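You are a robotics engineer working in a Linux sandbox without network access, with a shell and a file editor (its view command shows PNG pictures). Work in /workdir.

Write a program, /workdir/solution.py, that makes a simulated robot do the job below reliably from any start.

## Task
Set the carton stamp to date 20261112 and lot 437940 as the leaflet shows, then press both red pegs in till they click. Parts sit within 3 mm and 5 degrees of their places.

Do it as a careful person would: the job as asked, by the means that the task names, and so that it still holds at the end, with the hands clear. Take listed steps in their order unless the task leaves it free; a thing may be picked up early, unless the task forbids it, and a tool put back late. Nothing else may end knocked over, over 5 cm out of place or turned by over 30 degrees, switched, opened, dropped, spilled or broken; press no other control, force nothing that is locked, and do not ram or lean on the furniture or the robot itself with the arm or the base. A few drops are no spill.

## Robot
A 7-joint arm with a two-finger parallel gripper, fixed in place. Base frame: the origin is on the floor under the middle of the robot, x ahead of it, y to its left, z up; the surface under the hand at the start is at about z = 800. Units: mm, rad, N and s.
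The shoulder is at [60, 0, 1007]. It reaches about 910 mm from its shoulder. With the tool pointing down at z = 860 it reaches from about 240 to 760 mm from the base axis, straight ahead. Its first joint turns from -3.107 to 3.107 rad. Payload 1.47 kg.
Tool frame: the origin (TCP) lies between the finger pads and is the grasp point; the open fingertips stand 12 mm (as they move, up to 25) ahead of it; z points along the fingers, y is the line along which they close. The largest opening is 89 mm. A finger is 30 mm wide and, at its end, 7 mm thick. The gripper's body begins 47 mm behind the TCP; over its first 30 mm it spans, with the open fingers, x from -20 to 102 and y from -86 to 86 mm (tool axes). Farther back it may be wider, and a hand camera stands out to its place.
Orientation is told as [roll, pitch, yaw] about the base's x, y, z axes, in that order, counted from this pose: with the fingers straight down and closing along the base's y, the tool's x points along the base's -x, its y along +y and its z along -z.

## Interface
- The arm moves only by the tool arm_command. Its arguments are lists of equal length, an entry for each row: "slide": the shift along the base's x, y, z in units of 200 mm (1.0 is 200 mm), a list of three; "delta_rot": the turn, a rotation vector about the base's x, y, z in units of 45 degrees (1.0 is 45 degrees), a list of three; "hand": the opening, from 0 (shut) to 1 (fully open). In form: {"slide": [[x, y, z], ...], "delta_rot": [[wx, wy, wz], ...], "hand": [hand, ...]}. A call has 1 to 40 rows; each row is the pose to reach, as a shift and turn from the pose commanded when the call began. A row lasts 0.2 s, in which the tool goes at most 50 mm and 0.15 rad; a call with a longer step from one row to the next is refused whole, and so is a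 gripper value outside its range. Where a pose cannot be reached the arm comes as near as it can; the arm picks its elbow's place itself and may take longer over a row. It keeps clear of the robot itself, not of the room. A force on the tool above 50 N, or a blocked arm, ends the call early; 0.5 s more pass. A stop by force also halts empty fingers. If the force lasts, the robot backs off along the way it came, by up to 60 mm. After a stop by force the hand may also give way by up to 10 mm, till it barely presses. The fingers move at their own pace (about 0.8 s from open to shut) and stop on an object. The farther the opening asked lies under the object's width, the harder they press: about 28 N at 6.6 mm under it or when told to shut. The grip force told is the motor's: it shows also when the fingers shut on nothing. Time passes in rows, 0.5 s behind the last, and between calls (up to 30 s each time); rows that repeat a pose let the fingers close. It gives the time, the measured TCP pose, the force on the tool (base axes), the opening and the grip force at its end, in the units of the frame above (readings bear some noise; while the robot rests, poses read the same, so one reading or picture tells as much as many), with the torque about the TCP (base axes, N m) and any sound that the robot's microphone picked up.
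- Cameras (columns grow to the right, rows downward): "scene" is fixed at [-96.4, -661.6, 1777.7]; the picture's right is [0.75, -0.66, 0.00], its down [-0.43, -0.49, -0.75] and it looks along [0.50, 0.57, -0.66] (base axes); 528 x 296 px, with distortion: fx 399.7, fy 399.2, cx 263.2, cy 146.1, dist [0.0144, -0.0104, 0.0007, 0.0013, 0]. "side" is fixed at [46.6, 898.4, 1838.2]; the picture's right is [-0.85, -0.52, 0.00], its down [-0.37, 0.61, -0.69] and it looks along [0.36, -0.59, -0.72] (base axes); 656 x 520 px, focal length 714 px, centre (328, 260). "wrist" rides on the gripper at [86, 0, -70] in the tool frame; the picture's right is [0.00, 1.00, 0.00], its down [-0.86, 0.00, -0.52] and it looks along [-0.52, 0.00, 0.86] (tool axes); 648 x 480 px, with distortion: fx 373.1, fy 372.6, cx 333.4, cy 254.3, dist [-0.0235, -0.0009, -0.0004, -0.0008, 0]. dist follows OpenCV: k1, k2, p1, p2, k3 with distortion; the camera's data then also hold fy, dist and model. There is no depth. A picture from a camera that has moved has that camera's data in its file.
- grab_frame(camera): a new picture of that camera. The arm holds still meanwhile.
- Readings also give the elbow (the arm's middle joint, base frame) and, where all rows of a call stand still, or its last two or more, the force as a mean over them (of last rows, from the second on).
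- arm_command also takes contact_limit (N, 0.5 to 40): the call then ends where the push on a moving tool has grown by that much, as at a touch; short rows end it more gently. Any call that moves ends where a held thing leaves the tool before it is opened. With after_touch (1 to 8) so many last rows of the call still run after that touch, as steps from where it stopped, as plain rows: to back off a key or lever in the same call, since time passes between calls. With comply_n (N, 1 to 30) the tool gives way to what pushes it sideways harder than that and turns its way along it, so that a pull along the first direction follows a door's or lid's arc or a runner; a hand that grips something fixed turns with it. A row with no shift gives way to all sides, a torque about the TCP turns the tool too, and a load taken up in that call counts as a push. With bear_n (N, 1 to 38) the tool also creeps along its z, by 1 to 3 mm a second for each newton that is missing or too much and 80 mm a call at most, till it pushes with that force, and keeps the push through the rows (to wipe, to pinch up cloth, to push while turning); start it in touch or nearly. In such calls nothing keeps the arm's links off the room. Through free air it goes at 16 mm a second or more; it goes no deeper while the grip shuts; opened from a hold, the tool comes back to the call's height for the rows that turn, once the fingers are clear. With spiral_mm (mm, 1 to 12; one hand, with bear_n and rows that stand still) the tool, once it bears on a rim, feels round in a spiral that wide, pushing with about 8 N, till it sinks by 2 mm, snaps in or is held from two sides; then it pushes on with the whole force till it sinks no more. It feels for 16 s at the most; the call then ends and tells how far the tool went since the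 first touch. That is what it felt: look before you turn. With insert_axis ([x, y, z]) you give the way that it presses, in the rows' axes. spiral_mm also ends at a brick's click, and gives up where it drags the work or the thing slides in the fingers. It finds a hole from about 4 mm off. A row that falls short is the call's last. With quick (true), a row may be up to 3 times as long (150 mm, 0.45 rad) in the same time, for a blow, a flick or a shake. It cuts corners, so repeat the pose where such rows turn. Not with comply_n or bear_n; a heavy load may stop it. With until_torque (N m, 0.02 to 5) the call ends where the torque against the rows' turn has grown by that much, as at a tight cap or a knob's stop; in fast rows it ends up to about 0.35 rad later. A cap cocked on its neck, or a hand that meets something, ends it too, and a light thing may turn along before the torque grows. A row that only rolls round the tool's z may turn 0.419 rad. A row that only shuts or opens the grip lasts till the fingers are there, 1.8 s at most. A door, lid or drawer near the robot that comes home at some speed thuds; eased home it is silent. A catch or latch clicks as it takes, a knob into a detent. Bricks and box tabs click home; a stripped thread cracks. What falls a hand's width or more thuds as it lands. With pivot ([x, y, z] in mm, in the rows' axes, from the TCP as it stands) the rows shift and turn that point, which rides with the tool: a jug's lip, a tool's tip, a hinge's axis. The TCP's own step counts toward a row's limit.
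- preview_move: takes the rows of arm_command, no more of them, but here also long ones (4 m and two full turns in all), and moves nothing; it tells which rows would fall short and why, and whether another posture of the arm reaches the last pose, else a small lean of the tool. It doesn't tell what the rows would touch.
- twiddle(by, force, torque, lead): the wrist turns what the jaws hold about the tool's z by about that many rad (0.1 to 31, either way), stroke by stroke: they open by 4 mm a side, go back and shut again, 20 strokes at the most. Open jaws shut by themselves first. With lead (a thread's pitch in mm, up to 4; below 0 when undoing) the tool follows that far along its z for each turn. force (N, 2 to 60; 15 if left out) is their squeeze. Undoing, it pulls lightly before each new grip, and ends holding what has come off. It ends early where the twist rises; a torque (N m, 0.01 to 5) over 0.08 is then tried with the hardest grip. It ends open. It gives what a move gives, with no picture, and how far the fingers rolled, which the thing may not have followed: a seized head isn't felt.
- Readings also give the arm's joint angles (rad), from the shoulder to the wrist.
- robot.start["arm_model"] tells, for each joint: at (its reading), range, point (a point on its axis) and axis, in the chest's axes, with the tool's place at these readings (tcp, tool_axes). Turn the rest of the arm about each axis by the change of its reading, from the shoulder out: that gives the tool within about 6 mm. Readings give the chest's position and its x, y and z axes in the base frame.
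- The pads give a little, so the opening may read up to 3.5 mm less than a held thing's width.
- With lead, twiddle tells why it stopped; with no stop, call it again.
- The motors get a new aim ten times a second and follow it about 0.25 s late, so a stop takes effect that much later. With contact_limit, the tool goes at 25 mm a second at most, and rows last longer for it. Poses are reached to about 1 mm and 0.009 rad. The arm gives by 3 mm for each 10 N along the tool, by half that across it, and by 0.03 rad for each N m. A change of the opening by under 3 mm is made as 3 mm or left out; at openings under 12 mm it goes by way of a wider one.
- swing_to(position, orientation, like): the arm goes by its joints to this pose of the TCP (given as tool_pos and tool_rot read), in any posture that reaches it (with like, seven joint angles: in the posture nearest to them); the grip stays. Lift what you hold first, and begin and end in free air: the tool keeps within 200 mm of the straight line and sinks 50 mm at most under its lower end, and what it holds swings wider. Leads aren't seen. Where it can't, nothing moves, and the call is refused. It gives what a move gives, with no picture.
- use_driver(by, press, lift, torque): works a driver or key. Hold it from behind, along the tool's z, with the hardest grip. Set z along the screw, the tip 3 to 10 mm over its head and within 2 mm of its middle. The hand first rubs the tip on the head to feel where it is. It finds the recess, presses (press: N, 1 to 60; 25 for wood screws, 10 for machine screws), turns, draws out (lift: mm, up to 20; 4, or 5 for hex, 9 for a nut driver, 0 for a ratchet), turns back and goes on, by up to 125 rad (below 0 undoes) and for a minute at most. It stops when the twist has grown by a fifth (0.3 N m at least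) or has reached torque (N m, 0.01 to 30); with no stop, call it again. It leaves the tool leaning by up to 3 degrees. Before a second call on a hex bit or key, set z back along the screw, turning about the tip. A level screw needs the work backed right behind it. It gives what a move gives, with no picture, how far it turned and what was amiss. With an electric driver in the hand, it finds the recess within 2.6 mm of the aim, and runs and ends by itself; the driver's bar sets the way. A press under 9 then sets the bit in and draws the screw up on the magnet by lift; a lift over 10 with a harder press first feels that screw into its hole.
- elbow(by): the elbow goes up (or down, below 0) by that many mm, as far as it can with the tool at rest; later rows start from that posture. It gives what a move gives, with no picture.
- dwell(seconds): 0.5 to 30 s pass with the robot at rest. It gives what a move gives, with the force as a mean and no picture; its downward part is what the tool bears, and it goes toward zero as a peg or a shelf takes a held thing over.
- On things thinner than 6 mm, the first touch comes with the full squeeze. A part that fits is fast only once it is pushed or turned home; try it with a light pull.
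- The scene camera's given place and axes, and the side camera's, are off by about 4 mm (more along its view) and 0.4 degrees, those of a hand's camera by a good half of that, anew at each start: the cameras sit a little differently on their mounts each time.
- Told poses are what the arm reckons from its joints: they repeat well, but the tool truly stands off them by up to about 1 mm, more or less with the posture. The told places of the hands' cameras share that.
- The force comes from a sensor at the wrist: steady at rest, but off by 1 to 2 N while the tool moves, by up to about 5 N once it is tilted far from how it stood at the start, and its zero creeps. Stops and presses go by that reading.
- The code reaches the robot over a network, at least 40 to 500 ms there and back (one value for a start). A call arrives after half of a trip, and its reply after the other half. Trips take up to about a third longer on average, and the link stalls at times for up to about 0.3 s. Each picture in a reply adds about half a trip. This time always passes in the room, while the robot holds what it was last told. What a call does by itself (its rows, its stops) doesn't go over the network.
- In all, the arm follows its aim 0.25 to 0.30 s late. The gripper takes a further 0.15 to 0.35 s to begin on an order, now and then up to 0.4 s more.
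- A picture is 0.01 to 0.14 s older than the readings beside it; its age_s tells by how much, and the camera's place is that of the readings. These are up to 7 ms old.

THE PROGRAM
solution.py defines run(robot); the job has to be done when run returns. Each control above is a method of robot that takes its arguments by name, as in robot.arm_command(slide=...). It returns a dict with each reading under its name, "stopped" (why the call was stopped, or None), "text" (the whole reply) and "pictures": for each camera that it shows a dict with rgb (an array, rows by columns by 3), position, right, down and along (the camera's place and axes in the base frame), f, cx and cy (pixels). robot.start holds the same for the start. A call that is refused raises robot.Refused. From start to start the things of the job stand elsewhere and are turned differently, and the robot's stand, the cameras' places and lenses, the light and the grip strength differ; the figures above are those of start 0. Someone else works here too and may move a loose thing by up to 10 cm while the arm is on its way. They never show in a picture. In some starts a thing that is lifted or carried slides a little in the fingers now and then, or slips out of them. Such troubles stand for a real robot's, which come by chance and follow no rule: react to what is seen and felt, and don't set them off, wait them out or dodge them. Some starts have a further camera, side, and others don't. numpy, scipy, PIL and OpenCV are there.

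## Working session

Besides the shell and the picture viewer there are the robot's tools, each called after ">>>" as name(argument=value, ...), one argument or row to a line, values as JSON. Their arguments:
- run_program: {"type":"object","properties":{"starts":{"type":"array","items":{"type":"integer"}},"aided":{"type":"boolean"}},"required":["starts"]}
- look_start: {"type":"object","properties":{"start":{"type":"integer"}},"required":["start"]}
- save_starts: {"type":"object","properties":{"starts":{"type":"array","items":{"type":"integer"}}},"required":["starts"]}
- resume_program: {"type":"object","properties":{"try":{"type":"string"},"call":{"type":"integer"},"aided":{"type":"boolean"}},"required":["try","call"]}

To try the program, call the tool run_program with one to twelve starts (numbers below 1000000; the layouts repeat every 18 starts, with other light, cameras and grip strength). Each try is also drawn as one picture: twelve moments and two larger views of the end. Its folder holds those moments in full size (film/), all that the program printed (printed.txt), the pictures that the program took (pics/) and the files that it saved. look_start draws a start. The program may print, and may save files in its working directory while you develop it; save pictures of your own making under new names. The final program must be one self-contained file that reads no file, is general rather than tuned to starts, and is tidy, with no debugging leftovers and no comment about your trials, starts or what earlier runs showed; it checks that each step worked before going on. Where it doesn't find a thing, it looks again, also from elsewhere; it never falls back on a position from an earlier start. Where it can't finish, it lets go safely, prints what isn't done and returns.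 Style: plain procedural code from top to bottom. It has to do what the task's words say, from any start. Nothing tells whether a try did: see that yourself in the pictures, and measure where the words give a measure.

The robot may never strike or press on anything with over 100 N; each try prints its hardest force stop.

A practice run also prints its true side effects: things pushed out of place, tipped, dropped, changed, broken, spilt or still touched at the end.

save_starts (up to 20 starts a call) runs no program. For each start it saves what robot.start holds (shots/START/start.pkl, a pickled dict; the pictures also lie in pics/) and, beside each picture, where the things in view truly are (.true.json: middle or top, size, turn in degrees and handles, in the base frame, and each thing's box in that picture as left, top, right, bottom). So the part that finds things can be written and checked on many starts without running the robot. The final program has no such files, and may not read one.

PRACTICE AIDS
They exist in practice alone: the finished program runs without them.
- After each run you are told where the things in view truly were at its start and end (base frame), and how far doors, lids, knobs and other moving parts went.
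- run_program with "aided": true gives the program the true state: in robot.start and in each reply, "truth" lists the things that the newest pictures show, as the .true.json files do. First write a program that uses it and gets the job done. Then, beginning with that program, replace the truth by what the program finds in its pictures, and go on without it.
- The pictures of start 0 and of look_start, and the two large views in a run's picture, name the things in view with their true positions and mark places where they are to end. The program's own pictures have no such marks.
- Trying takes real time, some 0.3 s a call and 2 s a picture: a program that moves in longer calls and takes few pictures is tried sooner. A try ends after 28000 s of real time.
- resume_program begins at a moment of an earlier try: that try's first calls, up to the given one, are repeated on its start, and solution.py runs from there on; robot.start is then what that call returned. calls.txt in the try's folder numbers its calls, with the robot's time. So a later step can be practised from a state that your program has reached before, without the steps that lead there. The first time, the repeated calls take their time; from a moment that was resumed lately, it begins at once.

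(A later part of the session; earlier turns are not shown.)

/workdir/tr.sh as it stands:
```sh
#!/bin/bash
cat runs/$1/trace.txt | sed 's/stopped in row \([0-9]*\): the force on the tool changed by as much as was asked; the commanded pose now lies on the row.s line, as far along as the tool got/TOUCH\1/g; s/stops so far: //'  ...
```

>>> run_program(
  starts=[0,1,2,3,8,12],
)

```text
start 0: the program ran to its end; ended at 1040 s after 611 calls; force stops 0; side effects: none; picture: runs/011_start0/film.png
truly, at the start (base frame, mm): brass stamp frame middle [627.0, 40.0, 817.0], turned -90.0 degrees; number two type block middle [761.0, 261.0, 815.0], turned 150.0 degrees; number zero type block middle [570.0, 471.0, 815.0], turned -156.0 degrees; number two type block middle [719.0, 455.0, 815.0], turned 165.0 degrees; number six type block middle [487.0, -70.0, 815.0], turned -88.0 degrees; number one type block middle [761.0, 92.0, 815.0], turned 175.0 degrees; number one type block middle [490.0, 149.0, 815.0], turned -5.0 degrees; number one type block middle [719.0, 127.0, 815.0], turned 171.0 degrees; number two type block middle [390.0, 100.0, 815.0], turned 159.0 degrees; number four type block middle [427.0, -76.0, 815.0], turned 10.0 degrees; number three type block middle [426.0, 27.0, 815.0], turned -67.0 degrees; number seven type block middle [455.0, -268.0, 815.0], turned 6.0 degrees; number nine type block middle [500.0, -222.0, 815.0], turned 113.0 degrees; number four type block middle [537.0, -6.0, 815.0], turned -9.0 degrees; number zero type block middle [671.0, 408.0, 815.0], turned 165.0 degrees; red locking peg middle [470.0, 316.0, 810.0], turned -130.0 degrees
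truly, at the end (base frame, mm): brass stamp frame middle [627.0, 40.0, 817.0], turned -90.0 degrees; number two type block middle [658.0, 89.0, 820.0], turned -90.0 degrees; number zero type block middle [602.0, -31.0, 820.0], turned -90.0 degrees; number two type block middle [658.0, -32.0, 820.0], turned -90.0 degrees; number six type block middle [658.0, 64.0, 820.0], turned -90.0 degrees; number one type block middle [658.0, 17.0, 820.0], turned -90.0 degrees; number one type block middle [658.0, -8.0, 820.0], turned -90.0 degrees; number one type block middle [658.0, 40.0, 820.0], turned -90.0 degrees; number two type block middle [658.0, 136.0, 820.0], turned -90.0 degrees; number four type block middle [602.0, 88.0, 820.0], turned -90.0 degrees; number three type block middle [602.0, 64.0, 820.0], turned -90.0 degrees; number seven type block middle [602.0, 40.0, 820.0], turned -90.0 degrees; number nine type block middle [602.0, 17.0, 820.0], turned -90.0 degrees; number four type block middle [602.0, -7.0, 820.0], turned -90.0 degrees; number zero type block middle [658.0, 112.0, 820.0], turned -90.0 degrees; red locking peg middle [470.0, 316.0, 810.0], turned -130.0 degrees
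Stopped: the peg  could not be set in
Not done, by row and pocket: date 9, lot 9

start 1: the program ran to its end; ended at 691 s after 470 calls; force stops 0; side effects: none; picture: runs/011_start1/film.png
truly, at the start (base frame, mm): brass stamp frame middle [673.0, 10.0, 817.0], turned 86.0 degrees; number two type block middle [544.0, 118.0, 815.0], turned -2.0 degrees; number zero type block middle [447.0, 223.0, 815.0], turned 35.0 degrees; number two type block middle [549.0, 400.0, 815.0], turned -60.0 degrees; number six type block middle [681.0, -360.0, 815.0], turned 73.0 degrees; number one type block middle [558.0, 176.0, 815.0], turned 98.0 degrees; number one type block middle [471.0, 91.0, 815.0], turned 176.0 degrees; number one type block middle [690.0, 403.0, 815.0], turned 143.0 degrees; number two type block middle [823.0, 335.0, 815.0], turned 13.0 degrees; number four type block middle [572.0, -11.0, 815.0], turned -39.0 degrees; number three type block middle [510.0, 286.0, 815.0], turned -30.0 degrees; number seven type block middle [476.0, -145.0, 815.0], turned -21.0 degrees; number nine type block middle [570.0, 44.0, 815.0], turned 143.0 degrees; number four type block middle [497.0, 17.0, 815.0], turned 103.0 degrees; number zero type block middle [618.0, 253.0, 821.0], turned 86.0 degrees; red locking peg middle [402.0, 124.0, 810.0], turned -60.0 degrees
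truly, at the end (base frame, mm): brass stamp frame middle [673.0, 10.0, 817.0], turned 86.0 degrees; number two type block middle [636.0, -84.0, 820.0], turned 86.0 degrees; number zero type block middle [703.0, 80.0, 820.0], turned 86.0 degrees; number two type block middle [647.0, 84.0, 820.0], turned 86.0 degrees; number six type block middle [640.0, -12.0, 820.0], turned 86.0 degrees; number one type block middle [642.0, 12.0, 820.0], turned 86.0 degrees; number one type block middle [644.0, 36.0, 820.0], turned 86.0 degrees; number one type block middle [645.0, 60.0, 820.0], turned 86.0 degrees; number two type block middle [639.0, -36.0, 820.0], turned 86.0 degrees; number four type block middle [701.0, 56.0, 820.0], turned 86.0 degrees; number three type block middle [696.0, -15.0, 820.0], turned 86.0 degrees; number seven type block middle [698.0, 8.0, 820.0], turned 86.0 degrees; number nine type block middle [699.0, 32.0, 820.0], turned 86.0 degrees; number four type block middle [695.0, -39.0, 820.0], turned 86.0 degrees; number zero type block middle [637.0, -60.0, 820.0], turned 86.0 degrees; red locking peg middle [648.0, 108.0, 830.0], turned 86.0 degrees
Stopped: a peg did not click
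Not done, by row and pocket: date 9, lot 9

start 2: the program ran to its end; ended at 1154 s after 660 calls; force stops 0; side effects: none; picture: runs/011_start2/film.png
truly, at the start (base frame, mm): brass stamp frame middle [526.0, -59.0, 817.0], turned 3.0 degrees; number two type block middle [688.0, 133.0, 815.0], turned -147.0 degrees; number zero type block middle [597.0, 55.0, 815.0], turned -132.0 degrees; number two type block middle [352.0, 162.0, 815.0], turned 64.0 degrees; number six type block middle [495.0, -299.0, 815.0], turned 107.0 degrees; number one type block middle [729.0, 403.0, 815.0], turned -59.0 degrees; number one type block middle [594.0, 109.0, 815.0], turned -151.0 degrees; number one type block middle [686.0, 470.0, 815.0], turned 147.0 degrees; number two type block middle [576.0, 435.0, 815.0], turned -178.0 degrees; number four type block middle [644.0, -232.0, 821.0], turned -172.0 degrees; number three type block middle [522.0, 201.0, 815.0], turned 9.0 degrees; number seven type block middle [438.0, -193.0, 815.0], turned 75.0 degrees; number nine type block middle [717.0, -100.0, 815.0], turned 10.0 degrees; number four type block middle [664.0, 59.0, 815.0], turned -145.0 degrees; number zero type block middle [510.0, 89.0, 815.0], turned 158.0 degrees; red locking peg middle [414.0, 283.0, 810.0], turned 71.0 degrees
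truly, at the end (base frame, mm): brass stamp frame middle [526.0, -59.0, 817.0], turned 3.0 degrees; number two type block middle [429.0, -33.0, 820.0], turned 3.0 degrees; number zero type block middle [453.0, -32.0, 820.0], turned 3.0 degrees; number two type block middle [476.0, -30.0, 820.0], turned 3.0 degrees; number six type block middle [500.0, -29.0, 820.0], turned 3.0 degrees; number one type block middle [572.0, -26.0, 820.0], turned 3.0 degrees; number one type block middle [524.0, -28.0, 820.0], turned 3.0 degrees; number one type block middle [548.0, -27.0, 820.0], turned 3.0 degrees; number two type block middle [596.0, -25.0, 820.0], turned 3.0 degrees; number four type block middle [480.0, -86.0, 820.0], turned 4.0 degrees; number three type block middle [503.0, -85.0, 820.0], turned 3.0 degrees; number seven type block middle [527.0, -84.0, 820.0], turned 2.0 degrees; number nine type block middle [552.0, -83.0, 820.0], turned 3.0 degrees; number four type block middle [575.0, -82.0, 820.0], turned 3.0 degrees; number zero type block middle [599.0, -80.0, 820.0], turned 3.0 degrees; red locking peg middle [414.0, 283.0, 810.0], turned 71.0 degrees
Stopped: debug time cap
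Not done, by row and pocket: date 9, lot 9

start 3: the program ran to its end; ended at 730 s after 556 calls; force stops 0; side effects: none; picture: runs/011_start3/film.png
truly, at the start (base frame, mm): brass stamp frame middle [637.0, 116.0, 817.0], turned -88.0 degrees; number two type block middle [734.0, 4.0, 815.0], turned 19.0 degrees; number zero type block middle [610.0, 479.0, 815.0], turned 11.0 degrees; number two type block middle [354.0, 292.0, 815.0], turned -91.0 degrees; number six type block middle [519.0, -139.0, 815.0], turned 79.0 degrees; number one type block middle [762.0, 140.0, 815.0], turned -103.0 degrees; number one type block middle [485.0, 219.0, 815.0], turned -6.0 degrees; number one type block middle [492.0, 78.0, 815.0], turned -52.0 degrees; number two type block middle [765.0, 194.0, 815.0], turned 120.0 degrees; number four type block middle [715.0, -217.0, 821.0], turned 66.0 degrees; number three type block middle [483.0, 328.0, 815.0], turned -34.0 degrees; number seven type block middle [422.0, -175.0, 815.0], turned 85.0 degrees; number nine type block middle [590.0, -64.0, 815.0], turned -89.0 degrees; number four type block middle [524.0, -19.0, 815.0], turned 41.0 degrees; number zero type block middle [790.0, 407.0, 815.0], turned 41.0 degrees; red locking peg middle [449.0, -13.0, 810.0], turned -6.0 degrees
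truly, at the end (base frame, mm): brass stamp frame middle [637.0, 116.0, 817.0], turned -88.0 degrees; number two type block middle [666.0, 212.0, 820.0], turned -88.0 degrees; number zero type block middle [666.0, 188.0, 820.0], turned -88.0 degrees; number two type block middle [670.0, 44.0, 820.0], turned -88.0 degrees; number six type block middle [667.0, 140.0, 820.0], turned -88.0 degrees; number one type block middle [668.0, 116.0, 820.0], turned -88.0 degrees; number one type block middle [669.0, 68.0, 820.0], turned -88.0 degrees; number one type block middle [669.0, 92.0, 820.0], turned -88.0 degrees; number two type block middle [667.0, 165.0, 820.0], turned -89.0 degrees; number four type block middle [614.0, 67.0, 820.0], turned -88.0 degrees; number three type block middle [611.0, 138.0, 820.0], turned -88.0 degrees; number seven type block middle [613.0, 115.0, 820.0], turned -88.0 degrees; number nine type block middle [613.0, 91.0, 820.0], turned -88.0 degrees; number four type block middle [611.0, 163.0, 820.0], turned -88.0 degrees; number zero type block middle [614.0, 43.0, 820.0], turned -88.0 degrees; red locking peg middle [449.0, -13.0, 810.0], turned -6.0 degrees
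Stopped: the peg  could not be set in
Not done, by row and pocket: date 9, lot 9

start 8: the program ran to its end; ended at 707 s after 447 calls; force stops 0; side effects: none; picture: runs/011_start8/film.png
truly, at the start (base frame, mm): brass stamp frame middle [628.0, 114.0, 817.0], turned -89.0 degrees; number two type block middle [597.0, 543.0, 815.0], turned -161.0 degrees; number zero type block middle [691.0, 508.0, 815.0], turned 44.0 degrees; number two type block middle [364.0, 236.0, 815.0], turned 24.0 degrees; number six type block middle [772.0, 51.0, 815.0], turned -180.0 degrees; number one type block middle [532.0, 110.0, 815.0], turned 85.0 degrees; number one type block middle [683.0, 277.0, 815.0], turned 94.0 degrees; number one type block middle [727.0, 236.0, 815.0], turned -104.0 degrees; number two type block middle [501.0, 294.0, 815.0], turned -50.0 degrees; number four type block middle [462.0, -50.0, 815.0], turned -175.0 degrees; number three type block middle [502.0, 394.0, 810.0], turned -147.0 degrees; number seven type block middle [434.0, 23.0, 815.0], turned -48.0 degrees; number nine type block middle [732.0, 185.0, 815.0], turned -173.0 degrees; number four type block middle [773.0, -168.0, 815.0], turned -11.0 degrees; number zero type block middle [460.0, 432.0, 815.0], turned 134.0 degrees; red locking peg middle [413.0, 152.0, 810.0], turned -179.0 degrees
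truly, at the end (base frame, mm): brass stamp frame middle [628.0, 114.0, 817.0], turned -89.0 degrees; number two type block middle [660.0, 43.0, 820.0], turned -89.0 degrees; number zero type block middle [691.0, 508.0, 815.0], turned 44.0 degrees; number two type block middle [658.0, 162.0, 820.0], turned -89.0 degrees; number six type block middle [658.0, 139.0, 820.0], turned -89.0 degrees; number one type block middle [659.0, 114.0, 820.0], turned -89.0 degrees; number one type block middle [660.0, 67.0, 820.0], turned -89.0 degrees; number one type block middle [659.0, 90.0, 820.0], turned -89.0 degrees; number two type block middle [657.0, 210.0, 820.0], turned -89.0 degrees; number four type block middle [602.0, 162.0, 820.0], turned -89.0 degrees; number three type block middle [468.0, 291.0, 810.0], turned -145.0 degrees; number seven type block middle [434.0, 23.0, 815.0], turned -48.0 degrees; number nine type block middle [732.0, 185.0, 815.0], turned -173.0 degrees; number four type block middle [773.0, -168.0, 815.0], turned -11.0 degrees; number zero type block middle [657.0, 187.0, 820.0], turned -89.0 degrees; red locking peg middle [413.0, 152.0, 810.0], turned -179.0 degrees
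Stopped: the block 3 could not be set in
Not done, by row and pocket: lot 4, lot 5, lot 6, lot 7, lot 8, date 9, lot 9

start 12: the program ran to its end; ended at 1153 s after 789 calls; force stops 0; side effects: stamp peg is still touched; picture: runs/011_start12/film.png
truly, at the start (base frame, mm): brass stamp frame middle [763.0, 21.0, 817.0], turned -94.0 degrees; number two type block middle [552.0, -46.0, 815.0], turned -32.0 degrees; number zero type block middle [518.0, 170.0, 815.0], turned 94.0 degrees; number two type block middle [607.0, 454.0, 815.0], turned -34.0 degrees; number six type block middle [601.0, 88.0, 815.0], turned -67.0 degrees; number one type block middle [851.0, 269.0, 815.0], turned -168.0 degrees; number one type block middle [645.0, -42.0, 815.0], turned -137.0 degrees; number one type block middle [654.0, 167.0, 815.0], turned 40.0 degrees; number two type block middle [642.0, 401.0, 810.0], turned -83.0 degrees; number four type block middle [685.0, -317.0, 815.0], turned 109.0 degrees; number three type block middle [730.0, 360.0, 821.0], turned 118.0 degrees; number seven type block middle [770.0, -346.0, 815.0], turned -133.0 degrees; number nine type block middle [602.0, -90.0, 815.0], turned -74.0 degrees; number four type block middle [544.0, -163.0, 815.0], turned -49.0 degrees; number zero type block middle [613.0, 30.0, 815.0], turned 66.0 degrees; red locking peg middle [538.0, 95.0, 810.0], turned 162.0 degrees
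truly, at the end (base frame, mm): brass stamp frame middle [730.0, 20.0, 817.0], turned -93.0 degrees; number two type block middle [765.0, 114.0, 820.0], turned -93.0 degrees; number zero type block middle [765.0, 91.0, 820.0], turned -93.0 degrees; number two type block middle [763.0, 66.0, 820.0], turned -93.0 degrees; number six type block middle [762.0, 42.0, 820.0], turned -93.0 degrees; number one type block middle [758.0, -29.0, 820.0], turned -93.0 degrees; number one type block middle [760.0, -5.0, 820.0], turned -93.0 degrees; number one type block middle [761.0, 19.0, 820.0], turned -93.0 degrees; number two type block middle [757.0, -53.0, 820.0], turned -93.0 degrees; number four type block middle [702.0, -26.0, 820.0], turned -93.0 degrees; number three type block middle [706.0, 46.0, 820.0], turned -92.0 degrees; number seven type block middle [705.0, 21.0, 820.0], turned -93.0 degrees; number nine type block middle [704.0, -3.0, 820.0], turned -93.0 degrees; number four type block middle [707.0, 69.0, 820.0], turned -93.0 degrees; number zero type block middle [701.0, -50.0, 820.0], turned -93.0 degrees; red locking peg middle [555.0, 80.0, 981.0], turned 11.0 degrees
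Stopped: debug time cap
Not done, by row and pocket: date 9, lot 9
```

```bash
cd /workdir && ./tr.sh 011_start1 200 | tail -75
```

```text
573s L101 in (30.5, 8) [ 0.2 -0.4 18. ] [-0.2 -0.3 10.7] [-0.7, -0.2, 2.1] lean 0 ["TOUCH5"]
591s L101 spiral [-0.  -0.   6.3] [-2.3, -0.4, 8.9] ['mean force: [-0.82, 0.03, 7.9]', 'the tool went since the first touch: [-0.2, 0.0, -4.3]']
594s L102 sits 0.73 [0.2 0.6 5.5] 0.8
600s L103 press [0.4 0.2 4.5] [-0.5, -0.1, 0.5] []
601s L103 press [0.5 0.  2.7] [-0.3, 0.0, 0.4] []
602s L103 press [0.7 0.1 1. ] [-0.4, 0.0, 0.3] []
603s L103 press [0.3 0.3 0. ] [-0.5, -0.2, 0.3] []
604s L103 press [-0.4  0.7 -1.7] [-0.4, -0.1, 0.2] []
605s L103 press [ 0.4  0.3 -2.3] [0.2, -0.1, 2.7] []
606s L103 press [ 0.8  0.3 -2.3] [-0.7, -0.4, 5.0] []
607s L103 press [ 0.9  0.3 -2.3] [-0.6, -0.7, 6.3] []
608s L103 press [ 1.7  0.3 -2.2] [-1.3, -1.0, 8.9] []
609s L103 press [ 1.8  0.3 -2.2] [-2.1, -0.2, 10.2] []
610s L103 press [ 1.7  0.3 -2.2] [-1.0, -0.5, 11.3] []
611s L103 press [ 1.8  0.3 -2.2] [-2.4, -0.8, 14.2] []
612s L103 press [ 2.2  0.3 -2.3] [-3.3, -1.0, 16.5] []
613s L103 press [ 3.2  0.2 -2.3] [-2.9, -0.8, 17.3] []
614s L103 press [ 3.4  0.3 -2.4] [-3.2, -1.4, 18.9] []
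615s L103 press [ 4.   0.4 -2.9] [-2.7, -1.4, 19.6] []
616s L103 press [ 4.   0.4 -2.9] [-3.8, -2.0, 22.7] []
617s L103 press [ 4.1  0.4 -3. ] [-4.6, -2.0, 24.2] []
618s L103 press [ 4.3  0.3 -3.1] [-4.8, -1.5, 26.6] []
619s L103 press [ 4.9  0.2 -3.5] [-5.9, -2.5, 28.0] []
620s L103 press [ 4.9  0.2 -3.5] [-5.0, -1.9, 29.2] []
621s L103 press [ 4.8  0.1 -3.5] [-6.6, -2.2, 32.1] []
623s L103 SHORT None [ -0.7   0.4 -12.5] [0.8, -0.4, 14.0] [0.175, 0.52, 0.009, 1.613, -0.01, 0.99, -1.325]
624s L103 SHORT None [-1.8  0.1 -5.2] [0.1, -0.5, 8.3] [0.175, 0.52, 0.009, 1.613, -0.01, 0.998, -1.323]
631s L104 press [-0.2  0.5  4.5] [-0.5, -0.2, 0.6] []
632s L104 press [-0.2  0.5  3.1] [-0.6, -0.1, 0.4] []
633s L104 press [-0.3  0.6  2. ] [-0.7, -0.1, 0.3] []
634s L104 press [-0.2  0.5  0.3] [-0.6, -0.1, 0.6] []
635s L104 press [ 0.1  0.4 -1.4] [-0.5, -0.2, 0.5] []
636s L104 press [ 0.2  0.6 -2.4] [-0.5, -0.1, 0.4] []
637s L104 press [ 0.5  0.7 -2.9] [-0.7, -0.1, 2.3] []
638s L104 press [ 0.8  0.6 -3. ] [-1.1, -0.3, 5.4] []
640s L104 press [ 1.1  0.6 -3. ] [-0.8, -0.7, 6.6] []
640s L104 press [ 1.2  0.6 -3. ] [-0.6, -0.3, 8.8] []
642s L104 press [ 2.5  0.7 -3.1] [-1.0, -1.0, 10.1] []
642s L104 press [ 2.5  0.7 -3.1] [-1.0, -0.4, 12.3] []
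644s L104 press [ 2.7  0.7 -3.1] [-0.5, -0.7, 13.7] []
644s L104 press [ 3.4  0.4 -2.9] [-0.9, -1.1, 15.8] []
646s L104 press [ 3.7  0.4 -2.9] [-0.2, -1.3, 16.8] []
647s L104 press [ 4.   0.3 -3. ] [-2.9, -1.9, 20.2] []
648s L104 press [ 4.1  0.4 -3.1] [-3.3, -2.1, 21.4] []
649s L104 press [ 4.6  0.6 -3.5] [-2.5, -2.0, 21.9] []
650s L104 press [ 4.5  0.6 -3.5] [-2.6, -1.7, 24.7] []
651s L104 press [ 4.6  0.6 -3.5] [-3.3, -1.8, 26.1] []
652s L104 press [ 4.6  0.6 -3.6] [-5.2, -1.9, 29.1] []
653s L104 press [ 4.6  0.6 -3.6] [-6.1, -2.1, 30.7] []
654s L104 SHORT None [ -0.9  -0.1 -12.1] [0.8, -0.8, 14.2] [0.166, 0.518, 0.019, 1.614, -0.017, 0.986, -1.309]
655s L104 SHORT None [-1.7  0.  -5.6] [0.0, -0.9, 8.4] [0.166, 0.518, 0.019, 1.614, -0.017, 0.995, -1.309]
663s L105 press [-0.2  0.6  5. ] [-0.5, 0.0, 0.3] []
664s L105 press [-0.1  0.7  3.1] [-0.7, -0.1, 0.4] []
665s L105 press [-0.2  0.6  1.4] [-0.4, -0.1, 0.4] []
666s L105 press [-0.1  0.7  0.4] [-0.5, -0.1, 0.5] []
667s L105 press [-0.   0.6 -1.3] [-0.6, -0.2, 0.3] []
668s L105 press [-0.   0.1 -2.4] [-0.2, 0.3, 1.4] []
669s L105 press [ 0.3 -0.1 -2.4] [-0.9, 0.1, 3.6] []
670s L105 press [ 0.4 -0.1 -2.4] [-0.6, -0.4, 4.9] []
671s L105 press [ 1.3 -0.  -2.2] [-0.8, -0.4, 7.4] []
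672s L105 press [ 2.3  0.1 -2.3] [-1.0, -0.6, 8.2] []
673s L105 press [ 2.6  0.1 -2.3] [-0.1, -0.3, 10.3] []
674s L105 press [ 2.8  0.1 -2.4] [-0.3, -0.2, 11.7] []
675s L105 press [ 3.3  0.1 -2.5] [-0.5, -0.5, 13.9] []
676s L105 press [ 3.8  0.2 -2.6] [-0.1, -0.7, 15.1] []
677s L105 press [ 4.2  0.5 -2.7] [-0.9, -0.8, 17.7] []
678s L105 press [ 4.3  0.3 -2.8] [-1.5, -0.2, 19.1] []
679s L105 press [ 5.1  0.3 -3.4] [-0.1, -0.4, 19.9] []
680s L105 press [ 5.1  0.3 -3.4] [-1.8, -0.7, 22.7] []
681s L105 press [ 5.1  0.2 -3.4] [-2.9, -0.9, 24.3] []
682s L105 press [ 5.1  0.2 -3.5] [-4.4, -1.2, 27.3] []
683s L105 press [ 5.1  0.2 -3.5] [-5.4, -1.3, 29.0] []
684s L105 press [ 5.1  0.2 -3.5] [-6.5, -1.6, 30.5] []
685s L105 SHORT None [ -0.5   0.  -11.9] [1.5, 0.2, 14.7] [0.155, 0.522, 0.031, 1.611, -0.024, 0.986, -1.314]
686s L105 SHORT None [-2.5  0.1 -5.5] [0.1, 0.0, 8.1] [0.155, 0.518, 0.033, 1.614, -0.024, 0.995, -1.312]
```

```bash
cd /workdir && ./tr.sh 011_start0 170 | grep -v "frame 0\.\| grip 0" | tail -70
```

```text
558s L87 sits 0.79 [ 0.   0.1 -0.3] 0.9
558s L87 sits 0.71 [-0.1  0.4 -0.3] 0.6
558s L87 sits 0.7 [-0.2 -0.3 -0.3] 0.7
558s L87 sits 0.75 [-0.2 -0.  -0.2] 1.1
558s L87 examine peg None [764.  39. 814.]
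577s L91 identify peg None 0.0 [0.62 0.6  0.23 0.21 0.16] [764.4  40.  810. ] [-1.    0.01  0.02]
581s L92 take peg 0.77 True [-0.2 -0.1  0. ] [764.  40. 810.] lean 11 open 41
590s L93 gripped 0.46 [-0.  -0.1 -0. ] [-0.  -0.4  0. ] [-0.2 -0.4 -0.4] 27.9
604s L94 down [-0.3 -0.2  0.3] [-0.1, 0.2, 0.1] lean 10 90
613s L95 take peg 0.65 True [-0.7  0.3  0. ] [469. 110. 810.] lean 0 open 41
622s L96 gripped 0.51 [-0.1 -0.1  0. ] [ 0.  -0.3 -0.3] [-0.   0.1  0. ] 27.9
632s L97 down [0.5 0.1 0.2] [-0.1, 0.2, 0.2] lean 0 90
638s L98 take peg 0.71 True [ 0.4 -0.4  0. ] [471. 110. 810.] lean 0 open 41
647s L99 gripped 0.5 [-0.3 -0.1  0. ] [ 0.1 -0.4 -0.2] [0.1 0.1 0.1] 27.9
655s L100 down [-0.2  0.1 -0.1] [-0.3, -0.2, 2.7] lean 0 90
661s L101 take peg 0.75 True [ 0.4 -0.2  0. ] [470. 110. 810.] lean 0 open 41
669s L102 gripped 0.43 [0.1 0.  0. ] [-0.1 -0.1 -0.5] [0.4 0.  0.5] 27.9
678s L103 down [-0.2 -0.7  0.4] [0.2, 0.0, 0.4] lean 0 90
683s L104 take peg 0.64 True [-0.3 -0.2  0. ] [469. 109. 810.] lean 0 open 41
691s L105 gripped 0.52 [-0.  -0.1  0. ] [-0.  -0.7 -0. ] [ 0.   0.1 -0.1] 27.9
700s L106 down [0.2 0.1 0.3] [0.3, -0.3, 0.3] lean 0 90
705s L107 take peg 0.68 True [-0.3 -0.1  0. ] [470. 110. 810.] lean 0 open 41
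714s L108 gripped 0.4 [ 0.  -0.1 -0. ] [ 0.4  0.  -0.5] [ 0.2 -0.4 -0.2] 27.9
722s L109 down [0.  0.4 0.3] [0.2, 0.0, 0.3] lean 0 90
727s L110 take peg 0.73 True [ 0.1 -0.4  0. ] [470. 110. 810.] lean 0 open 41
735s L111 gripped 0.36 [-0.7 -0.1  0. ] [-0.1 -0.9  0.2] [0.1 0.1 0. ] 27.9
743s L112 down [ 0.2 -0.1 -0. ] [-0.8, 0.0, 2.6] lean 0 90
748s L113 take peg 0.63 True [ 0.6 -0.1  0. ] [471. 110. 810.] lean 0 open 41
756s L114 gripped 0.4 [-0.2 -0.  -0. ] [-0.9  0.4 -0.3] [0.4 0.1 0. ] 27.9
764s L115 down [ 0.4 -0.1  0.1] [-0.1, 0.3, 0.3] lean 0 90
769s L116 take peg 0.66 True [ 0.2 -0.4  0. ] [471. 110. 810.] lean 0 open 41
778s L117 gripped 0.49 [ 0.1 -0.  -0. ] [0.3 0.6 0.3] [ 0.5 -0.1  0. ] 27.9
787s L118 down [-0.5  0.4 -0. ] [-0.3, -0.2, 0.8] lean 0 90
792s L119 take peg 0.74 True [ 0.7 -0.4  0. ] [470. 110. 810.] lean 0 open 41
798s L120 gripped 0.55 [-0.5 -0.1 -0. ] [ 0.3 -0.3 -0.5] [-0.   0.1  0.1] 27.9
805s L121 SHORT stopped in row 3: the held thing left the tool; the commanded pose is now the measured one [ 0.4 -0.  -0.5] [0.0, 0.1, -0.1] [0.211, 0.017, 0.052, 2.379, 
806s L121 down [ 0.8 -0.  15.9] [-0.2, -0.5, 0.2] lean 0 90
806s L121 LOST None [469. 110. 844.] TOUCH4
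821s L124 new peg [472. 108. 814.] 352
821s L124 gone block None [177. 258. 814.] [0.]
821s L124 examine peg None [472. 108. 814.]
836s L128 identify peg None 0.0 [0.69 0.69 0.38 0.37 0.26] [473.2 109.3 809.9] [-1.    0.02 -0.02]
841s L129 take peg 0.74 True [-0.3  0.1  0. ] [473. 109. 810.] lean 2 open 41
850s L130 gripped 0.43 [-0.2 -0.  -0. ] [-0.5  0.3 -0.1] [-0.3  0.3 -0.1] 27.9
859s L131 down [0.7 0.3 0.4] [0.1, -0.2, 2.2] lean 0 90
863s L132 take peg 0.69 True [-0. -0.  0.] [471. 110. 810.] lean 0 open 41
870s L133 gripped 0.43 [-0.2 -0.1  0. ] [-0.5 -0.1 -0.2] [-0.   0.1 -0. ] 27.9
878s L134 down [1.1 0.3 0.1] [0.1, -1.1, 2.9] lean 0 90
883s L135 take peg 0.67 True [-0.  -0.1  0. ] [471. 110. 810.] lean 0 open 41
892s L136 gripped 0.44 [-0.1 -0.1  0. ] [-0.5 -0.9 -0.2] [-0.2 -0.4  0.1] 27.9
894s L136 SHORT stopped in row 4: the held thing left the tool; the commanded pose is now the measured one [-0.5  0.4  0.4] [0.0, 0.2, -0.3] [0.211, -0.038, 0.047, 2.353,
894s L136 LOST None [470. 109. 881.] stopped in row 4: the held thing left the tool; the commanded pose is now the measured one
909s L139 new peg [469. 111. 814.] 362
909s L139 examine peg None [469. 111. 814.]
924s L143 identify peg None 0.0 [0.69 0.69 0.38 0.36 0.18] [470.  111.5 809.6] [-1.    0.01 -0.02]
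929s L144 take peg 0.77 True [-0.1 -0.2  0. ] [470. 111. 810.] lean 1 open 41
937s L145 gripped 0.44 [-0.6 -0.  -0. ] [-0.6  0.1 -0.5] [-0.2 -0.3  0.1] 27.9
946s L146 down [ 0.4  0.2 -0. ] [-0.6, -0.1, 0.6] lean 0 90
951s L147 take peg 0.68 True [ 0.3 -0.4  0. ] [471. 110. 810.] lean 0 open 41
960s L148 gripped 0.42 [-0.3 -0.  -0. ] [-0.5 -0.1 -0. ] [0.3 0.1 0. ] 27.9
969s L149 down [0.6 0.1 0.2] [-0.6, -0.2, 0.2] lean 0 90
974s L150 take peg 0.68 True [ 0.  -0.1  0. ] [471. 110. 810.] lean 0 open 41
983s L151 gripped 0.5 [-0.1 -0.1  0. ] [ 0.  -0.1 -0.8] [ 0.1  0.1 -0. ] 27.9
992s L152 down [-0.4 -0.   0.6] [-0.5, -0.1, 0.3] lean 0 90
997s L153 take peg 0.68 True [ 0.4 -0.2  0. ] [470. 110. 810.] lean 0 open 41
1003s L154 gripped 0.39 [-0.2 -0.1 -0. ] [ 0.  -0.1  0.4] [-0.   0.1 -0. ] 27.9
1012s L155 down [ 0.2 -0.1  0.3] [-0.2, -0.1, 0.3] lean 0 90
1017s L156 take peg 0.65 True [0.7 0.1 0. ] [471. 110. 810.] lean 0 open 41
1026s L157 gripped 0.36 [-0.5 -0.1  0. ] [-0.3  0.2 -0.6] [ 0.1  0.1 -0. ] 27.9
1035s L158 down [0.5 0.1 0.2] [0.1, -0.1, 0.2] lean 0 90
```

```bash
cd /workdir && ./tr.sh 011_start1 200 | grep -v "frame 0\.\| grip 0" | grep -B30 -m1 "in (30.5, 8)"; echo; ./tr.sh 011_start12 170 | grep -v "frame 0\.\| grip 0" | grep -v "press \[" | tail -60
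```

```text
468s L83 in (-25.5, 6) [ 0.3 -0.1 18.2] [ 0.2 -0.3 10.8] [-0.7, -0.3, 0.2] lean 0 ["TOUCH6"]
469s L83 in (-25.5, 6) [ 0.3 -0.1 18.2] [ 0.2 -0.2 10.8] [-1.1, -0.3, 0.6] lean 0 ["TOUCH4"]
472s L83 spiral [-0.   0.5  0.1] [-0.4, -0.9, 0.5] ['mean force: [-2.08, -0.98, 5.05]', 'the tool went since the first touch: [-0.7, -0.1, -10.4]', 'stopped in row 2: it sank and bears again, or is he
475s L84 sits 0.95 [0.7 0.5 0.6] 0.8
478s L85 take 0 0.82 True [ 0.2 -0.3  0. ] [448. 223. 815.] lean 1 open 41
483s L86 gripped 0.54 [-0.4  0.6  0. ] [-0.2  0.2  0.1] [-0.   0.2  0.1] 28.0
492s L87 in (-25.5, 7) [ 0.  -0.  18.2] [-0.   0.6  9.2] [-0.5, -0.2, 0.0] lean 0 ["TOUCH7"]
494s L87 in (-25.5, 7) [ 0.  -0.  18.2] [-0.   0.5 -0.5] [-1.1, -0.2, 1.0] lean 0 []
497s L88 sits 0.93 [0.5 0.5 0.6] 0.7
508s L91 sits 0.71 [ 0.7  0.3 -0.4] 1.1
508s L91 sits 0.68 [ 0.   0.2 -0.4] 1.0
508s L91 sits 0.72 [ 0.4  0.1 -0.3] 0.8
508s L91 sits 0.78 [ 0.6  0.4 -0.3] 1.2
508s L91 sits 0.72 [ 0.2  0.7 -0.2] 1.2
508s L91 sits 0.84 [-0.2  0.3 -0.2] 1.0
508s L91 sits 0.84 [ 0.5  0.4 -0.3] 0.9
508s L91 sits 0.84 [ 0.7  0.4 -0.3] 1.5
508s L91 sits 0.7 [0.5 0.5 0.1] 1.6
508s L91 sits 0.78 [ 0.7  0.5 -0.1] 0.9
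508s L91 sits 0.76 [ 0.3  0.4 -0.2] 0.8
508s L91 sits 0.83 [-0.1  0.4 -0.1] 0.3
508s L91 sits 0.86 [ 0.7  0.4 -0.1] 0.9
508s L91 sits 0.86 [ 0.8  0.2 -0.1] 1.8
508s L91 examine peg None [403. 122. 814.]
521s L95 identify peg None 0.0 [0.61 0.6  0.42 0.36 0.25] [404.6 119.3 809.9] [-1.   -0.   -0.03]
528s L96 take peg 0.6 True [-1.4  0.9  0. ] [403. 120. 810.] lean 62 open 41
536s L97 gripped 0.38 [-0.   0.5 -0. ] [ 0.6  0.1 -0.4] [ 0.1 -0.3  0. ] 28.0
546s L98 down [0.2 0.6 1. ] [-0.4, -0.2, 0.6] lean 30 0
551s L99 take peg 0.66 True [0.4 1.9 0. ] [531. 112. 815.] lean 0 open 41
558s L100 gripped 0.36 [-0.2  0.4 -0. ] [0.1 0.5 0.3] [-0.1 -0.1  0.2] 28.0
572s L101 in (30.5, 8) [ 0.2 -0.4 18. ] [-0.2 -0.2 11.2] [-0.4, 0.1, 1.5] lean 0 ["TOUCH6"]

845s L140 sits 0.91 [ 0.2  0.6 -0.1] 1.2
845s L140 sits 0.93 [-0.   0.5 -0.1] 0.8
845s L140 sits 0.9 [ 0.1  0.2 -0.2] 0.8
845s L140 sits 0.92 [ 0.2  0.3 -0.1] 0.8
845s L140 sits 0.84 [ 0.4  0.7 -0. ] 1.0
845s L140 sits 0.82 [ 0.   0.4 -0. ] 0.9
845s L140 sits 0.85 [-0.   0.2 -0.2] 0.9
845s L140 sits 0.9 [ 0.1  0.3 -0.1] 1.6
845s L140 sits 0.83 [ 0.   0.  -0.1] 0.3
845s L140 sits 0.87 [-0.2 -0.1 -0.1] 0.6
845s L140 examine peg None [536.  94. 814.]
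858s L144 gone block None [ 729. -467.  814.] [0.]
858s L144 identify peg None 0.0 [0.65 0.64 0.36 0.35 0.25] [533.5  96.1 809.9] [-1.   -0.01  0.02]
862s L145 take peg 0.82 True [0.2 0.1 0. ] [534.  96. 810.] lean 1 open 41
870s L146 gripped 0.66 [ 0.1  0.3 -0. ] [-0.5  0.9 -0.5] [-0.   0.  -0.3] 28.1
882s L147 down [-0.  -0.2  0.3] [-0.8, -0.1, 0.6] lean 0 90
886s L148 take peg 0.77 True [0.3 0.5 0. ] [560.  80. 810.] lean 0 open 41
893s L149 gripped 0.55 [-0.4  0.4 -0. ] [ 0.2 -0.   0.1] [-0.1 -0.2 -0.3] 28.1
900s L150 down [0.5 0.4 0.3] [-0.9, 0.0, 0.5] lean 0 90
905s L151 take peg 0.77 True [-0.2  0.1  0. ] [560.  80. 810.] lean 0 open 41
912s L152 gripped 0.49 [-0.3  0.4 -0. ] [-0.6 -0.3  0.2] [-0.5 -0.  -0.1] 28.1
920s L153 down [ 0.7 -0.3 -0. ] [-0.7, -0.2, 0.4] lean 0 90
924s L154 take peg 0.68 True [-0.7  0.1  0. ] [560.  80. 810.] lean 0 open 41
929s L155 gripped 0.47 [-0.1  0.4 -0. ] [-0.8  0.4  0.3] [-0.1 -0.2 -0. ] 28.1
936s L156 down [-0.5  0.7  0.5] [-0.6, 0.2, 0.0] lean 0 90
940s L157 take peg 0.76 True [ 0.3 -0.   0. ] [560.  81. 810.] lean 0 open 41
948s L158 gripped 0.47 [-0.1  0.4 -0. ] [-0.1 -0.  -0.4] [ 0.1 -0.   0. ] 28.1
955s L159 down [ 0.3 -0.2 -0. ] [-1.3, -0.1, 0.3] lean 0 90
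959s L160 take peg 0.67 True [-0.5  0.   0. ] [560.  80. 810.] lean 0 open 41
964s L161 gripped 0.56 [-0.1  0.4 -0. ] [-0.9  0.4 -0.5] [-0.1 -0.3 -0. ] 28.1
971s L162 down [0.2 0.1 0.3] [-1.2, -0.1, 0.4] lean 0 90
976s L163 take peg 0.69 True [0.5 0.3 0. ] [561.  80. 810.] lean 0 open 41
983s L164 gripped 0.46 [-0.5  0.4 -0. ] [-0.2  0.8  0.7] [-0.  -0.  -0.2] 28.1
991s L165 down [ 0.3 -0.   0.1] [-1.3, -0.1, 0.1] lean 0 90
995s L166 take peg 0.76 True [-0.1  0.2  0. ] [560.  80. 810.] lean 0 open 41
1003s L167 gripped 0.49 [-0.3  0.4 -0. ] [-0.1  0.  -0.4] [-0.1 -0.1  0. ] 28.1
1006s L168 SLID 0.76 [0.8 0.  0.9] [-0.   0.5  0. ]
1011s L168 down [0.4 0.  1.2] [-1.7, 0.1, 0.3] lean 0 90
1015s L169 take peg 0.78 True [0.1 0.6 0. ] [560.  81. 810.] lean 0 open 41
1021s L170 gripped 0.46 [-0.5  0.4 -0. ] [-0.6 -0.   0.1] [-0.3 -0.1  0. ] 28.1
1028s L171 down [ 0.8 -0.8  0.1] [-1.8, 0.5, 0.7] lean 0 90
1032s L172 take peg 0.64 True [0.3 0.6 0. ] [561.  80. 810.] lean 0 open 41
1040s L173 gripped 0.5 [-0.2  0.4 -0. ] [-0.4  0.6 -0.1] [-0.1 -0.2  0. ] 28.1
1047s L174 down [-0.1  0.2  0.4] [-1.2, -0.2, 0.6] lean 0 90
1051s L175 take peg 0.74 True [0.3 0.4 0. ] [560.  81. 810.] lean 0 open 41
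1059s L176 gripped 0.47 [-0.1  0.4 -0. ] [-0.3  0.5 -0.7] [-0.1 -0.3  0. ] 28.1
1066s L177 down [0.2 0.7 0.1] [-1.3, -0.4, 0.9] lean 0 90
1070s L178 take peg 0.78 True [ 0.3 -0.2  0. ] [561.  81. 810.] lean 0 open 41
1076s L179 gripped 0.44 [-0.1  0.4 -0. ] [-0.1  0.6 -0.4] [-0.1 -0.3  0. ] 28.1
1084s L180 down [-0.1 -0.   0.1] [-1.0, 0.0, 0.5] lean 0 90
1088s L181 take peg 0.64 True [0.2 0.2 0. ] [560.  80. 810.] lean 0 open 41
1095s L182 gripped 0.47 [-0.1  0.4 -0. ] [-0.4  0.5 -0.5] [-0.1 -0.2  0.1] 28.1
1102s L183 down [ 0.3 -0.1  0.2] [-1.6, 0.0, 0.3] lean 0 90
1106s L184 take peg 0.69 True [ 0.2 -0.1  0. ] [560.  80. 810.] lean 0 open 41
1114s L185 gripped 0.42 [-0.7  0.4  0. ] [0.4 0.1 0.1] [-0.1 -0.2 -0.1] 28.1
1121s L186 down [0.4 0.3 0.2] [-1.8, 0.0, 2.8] lean 0 90
1125s L187 take peg 0.76 True [0.2 0.3 0. ] [561.  81. 810.] lean 0 open 41
1132s L188 gripped 0.56 [0.2 0.4 0. ] [-0.1  0.1 -0. ] [-0.  -0.3  0.1] 28.1
1139s L189 down [-0.4  0.1  0.4] [-1.6, 0.0, 0.3] lean 0 90
1143s L190 take peg 0.74 True [0.2 0.3 0. ] [560.  81. 810.] lean 0 open 41
```

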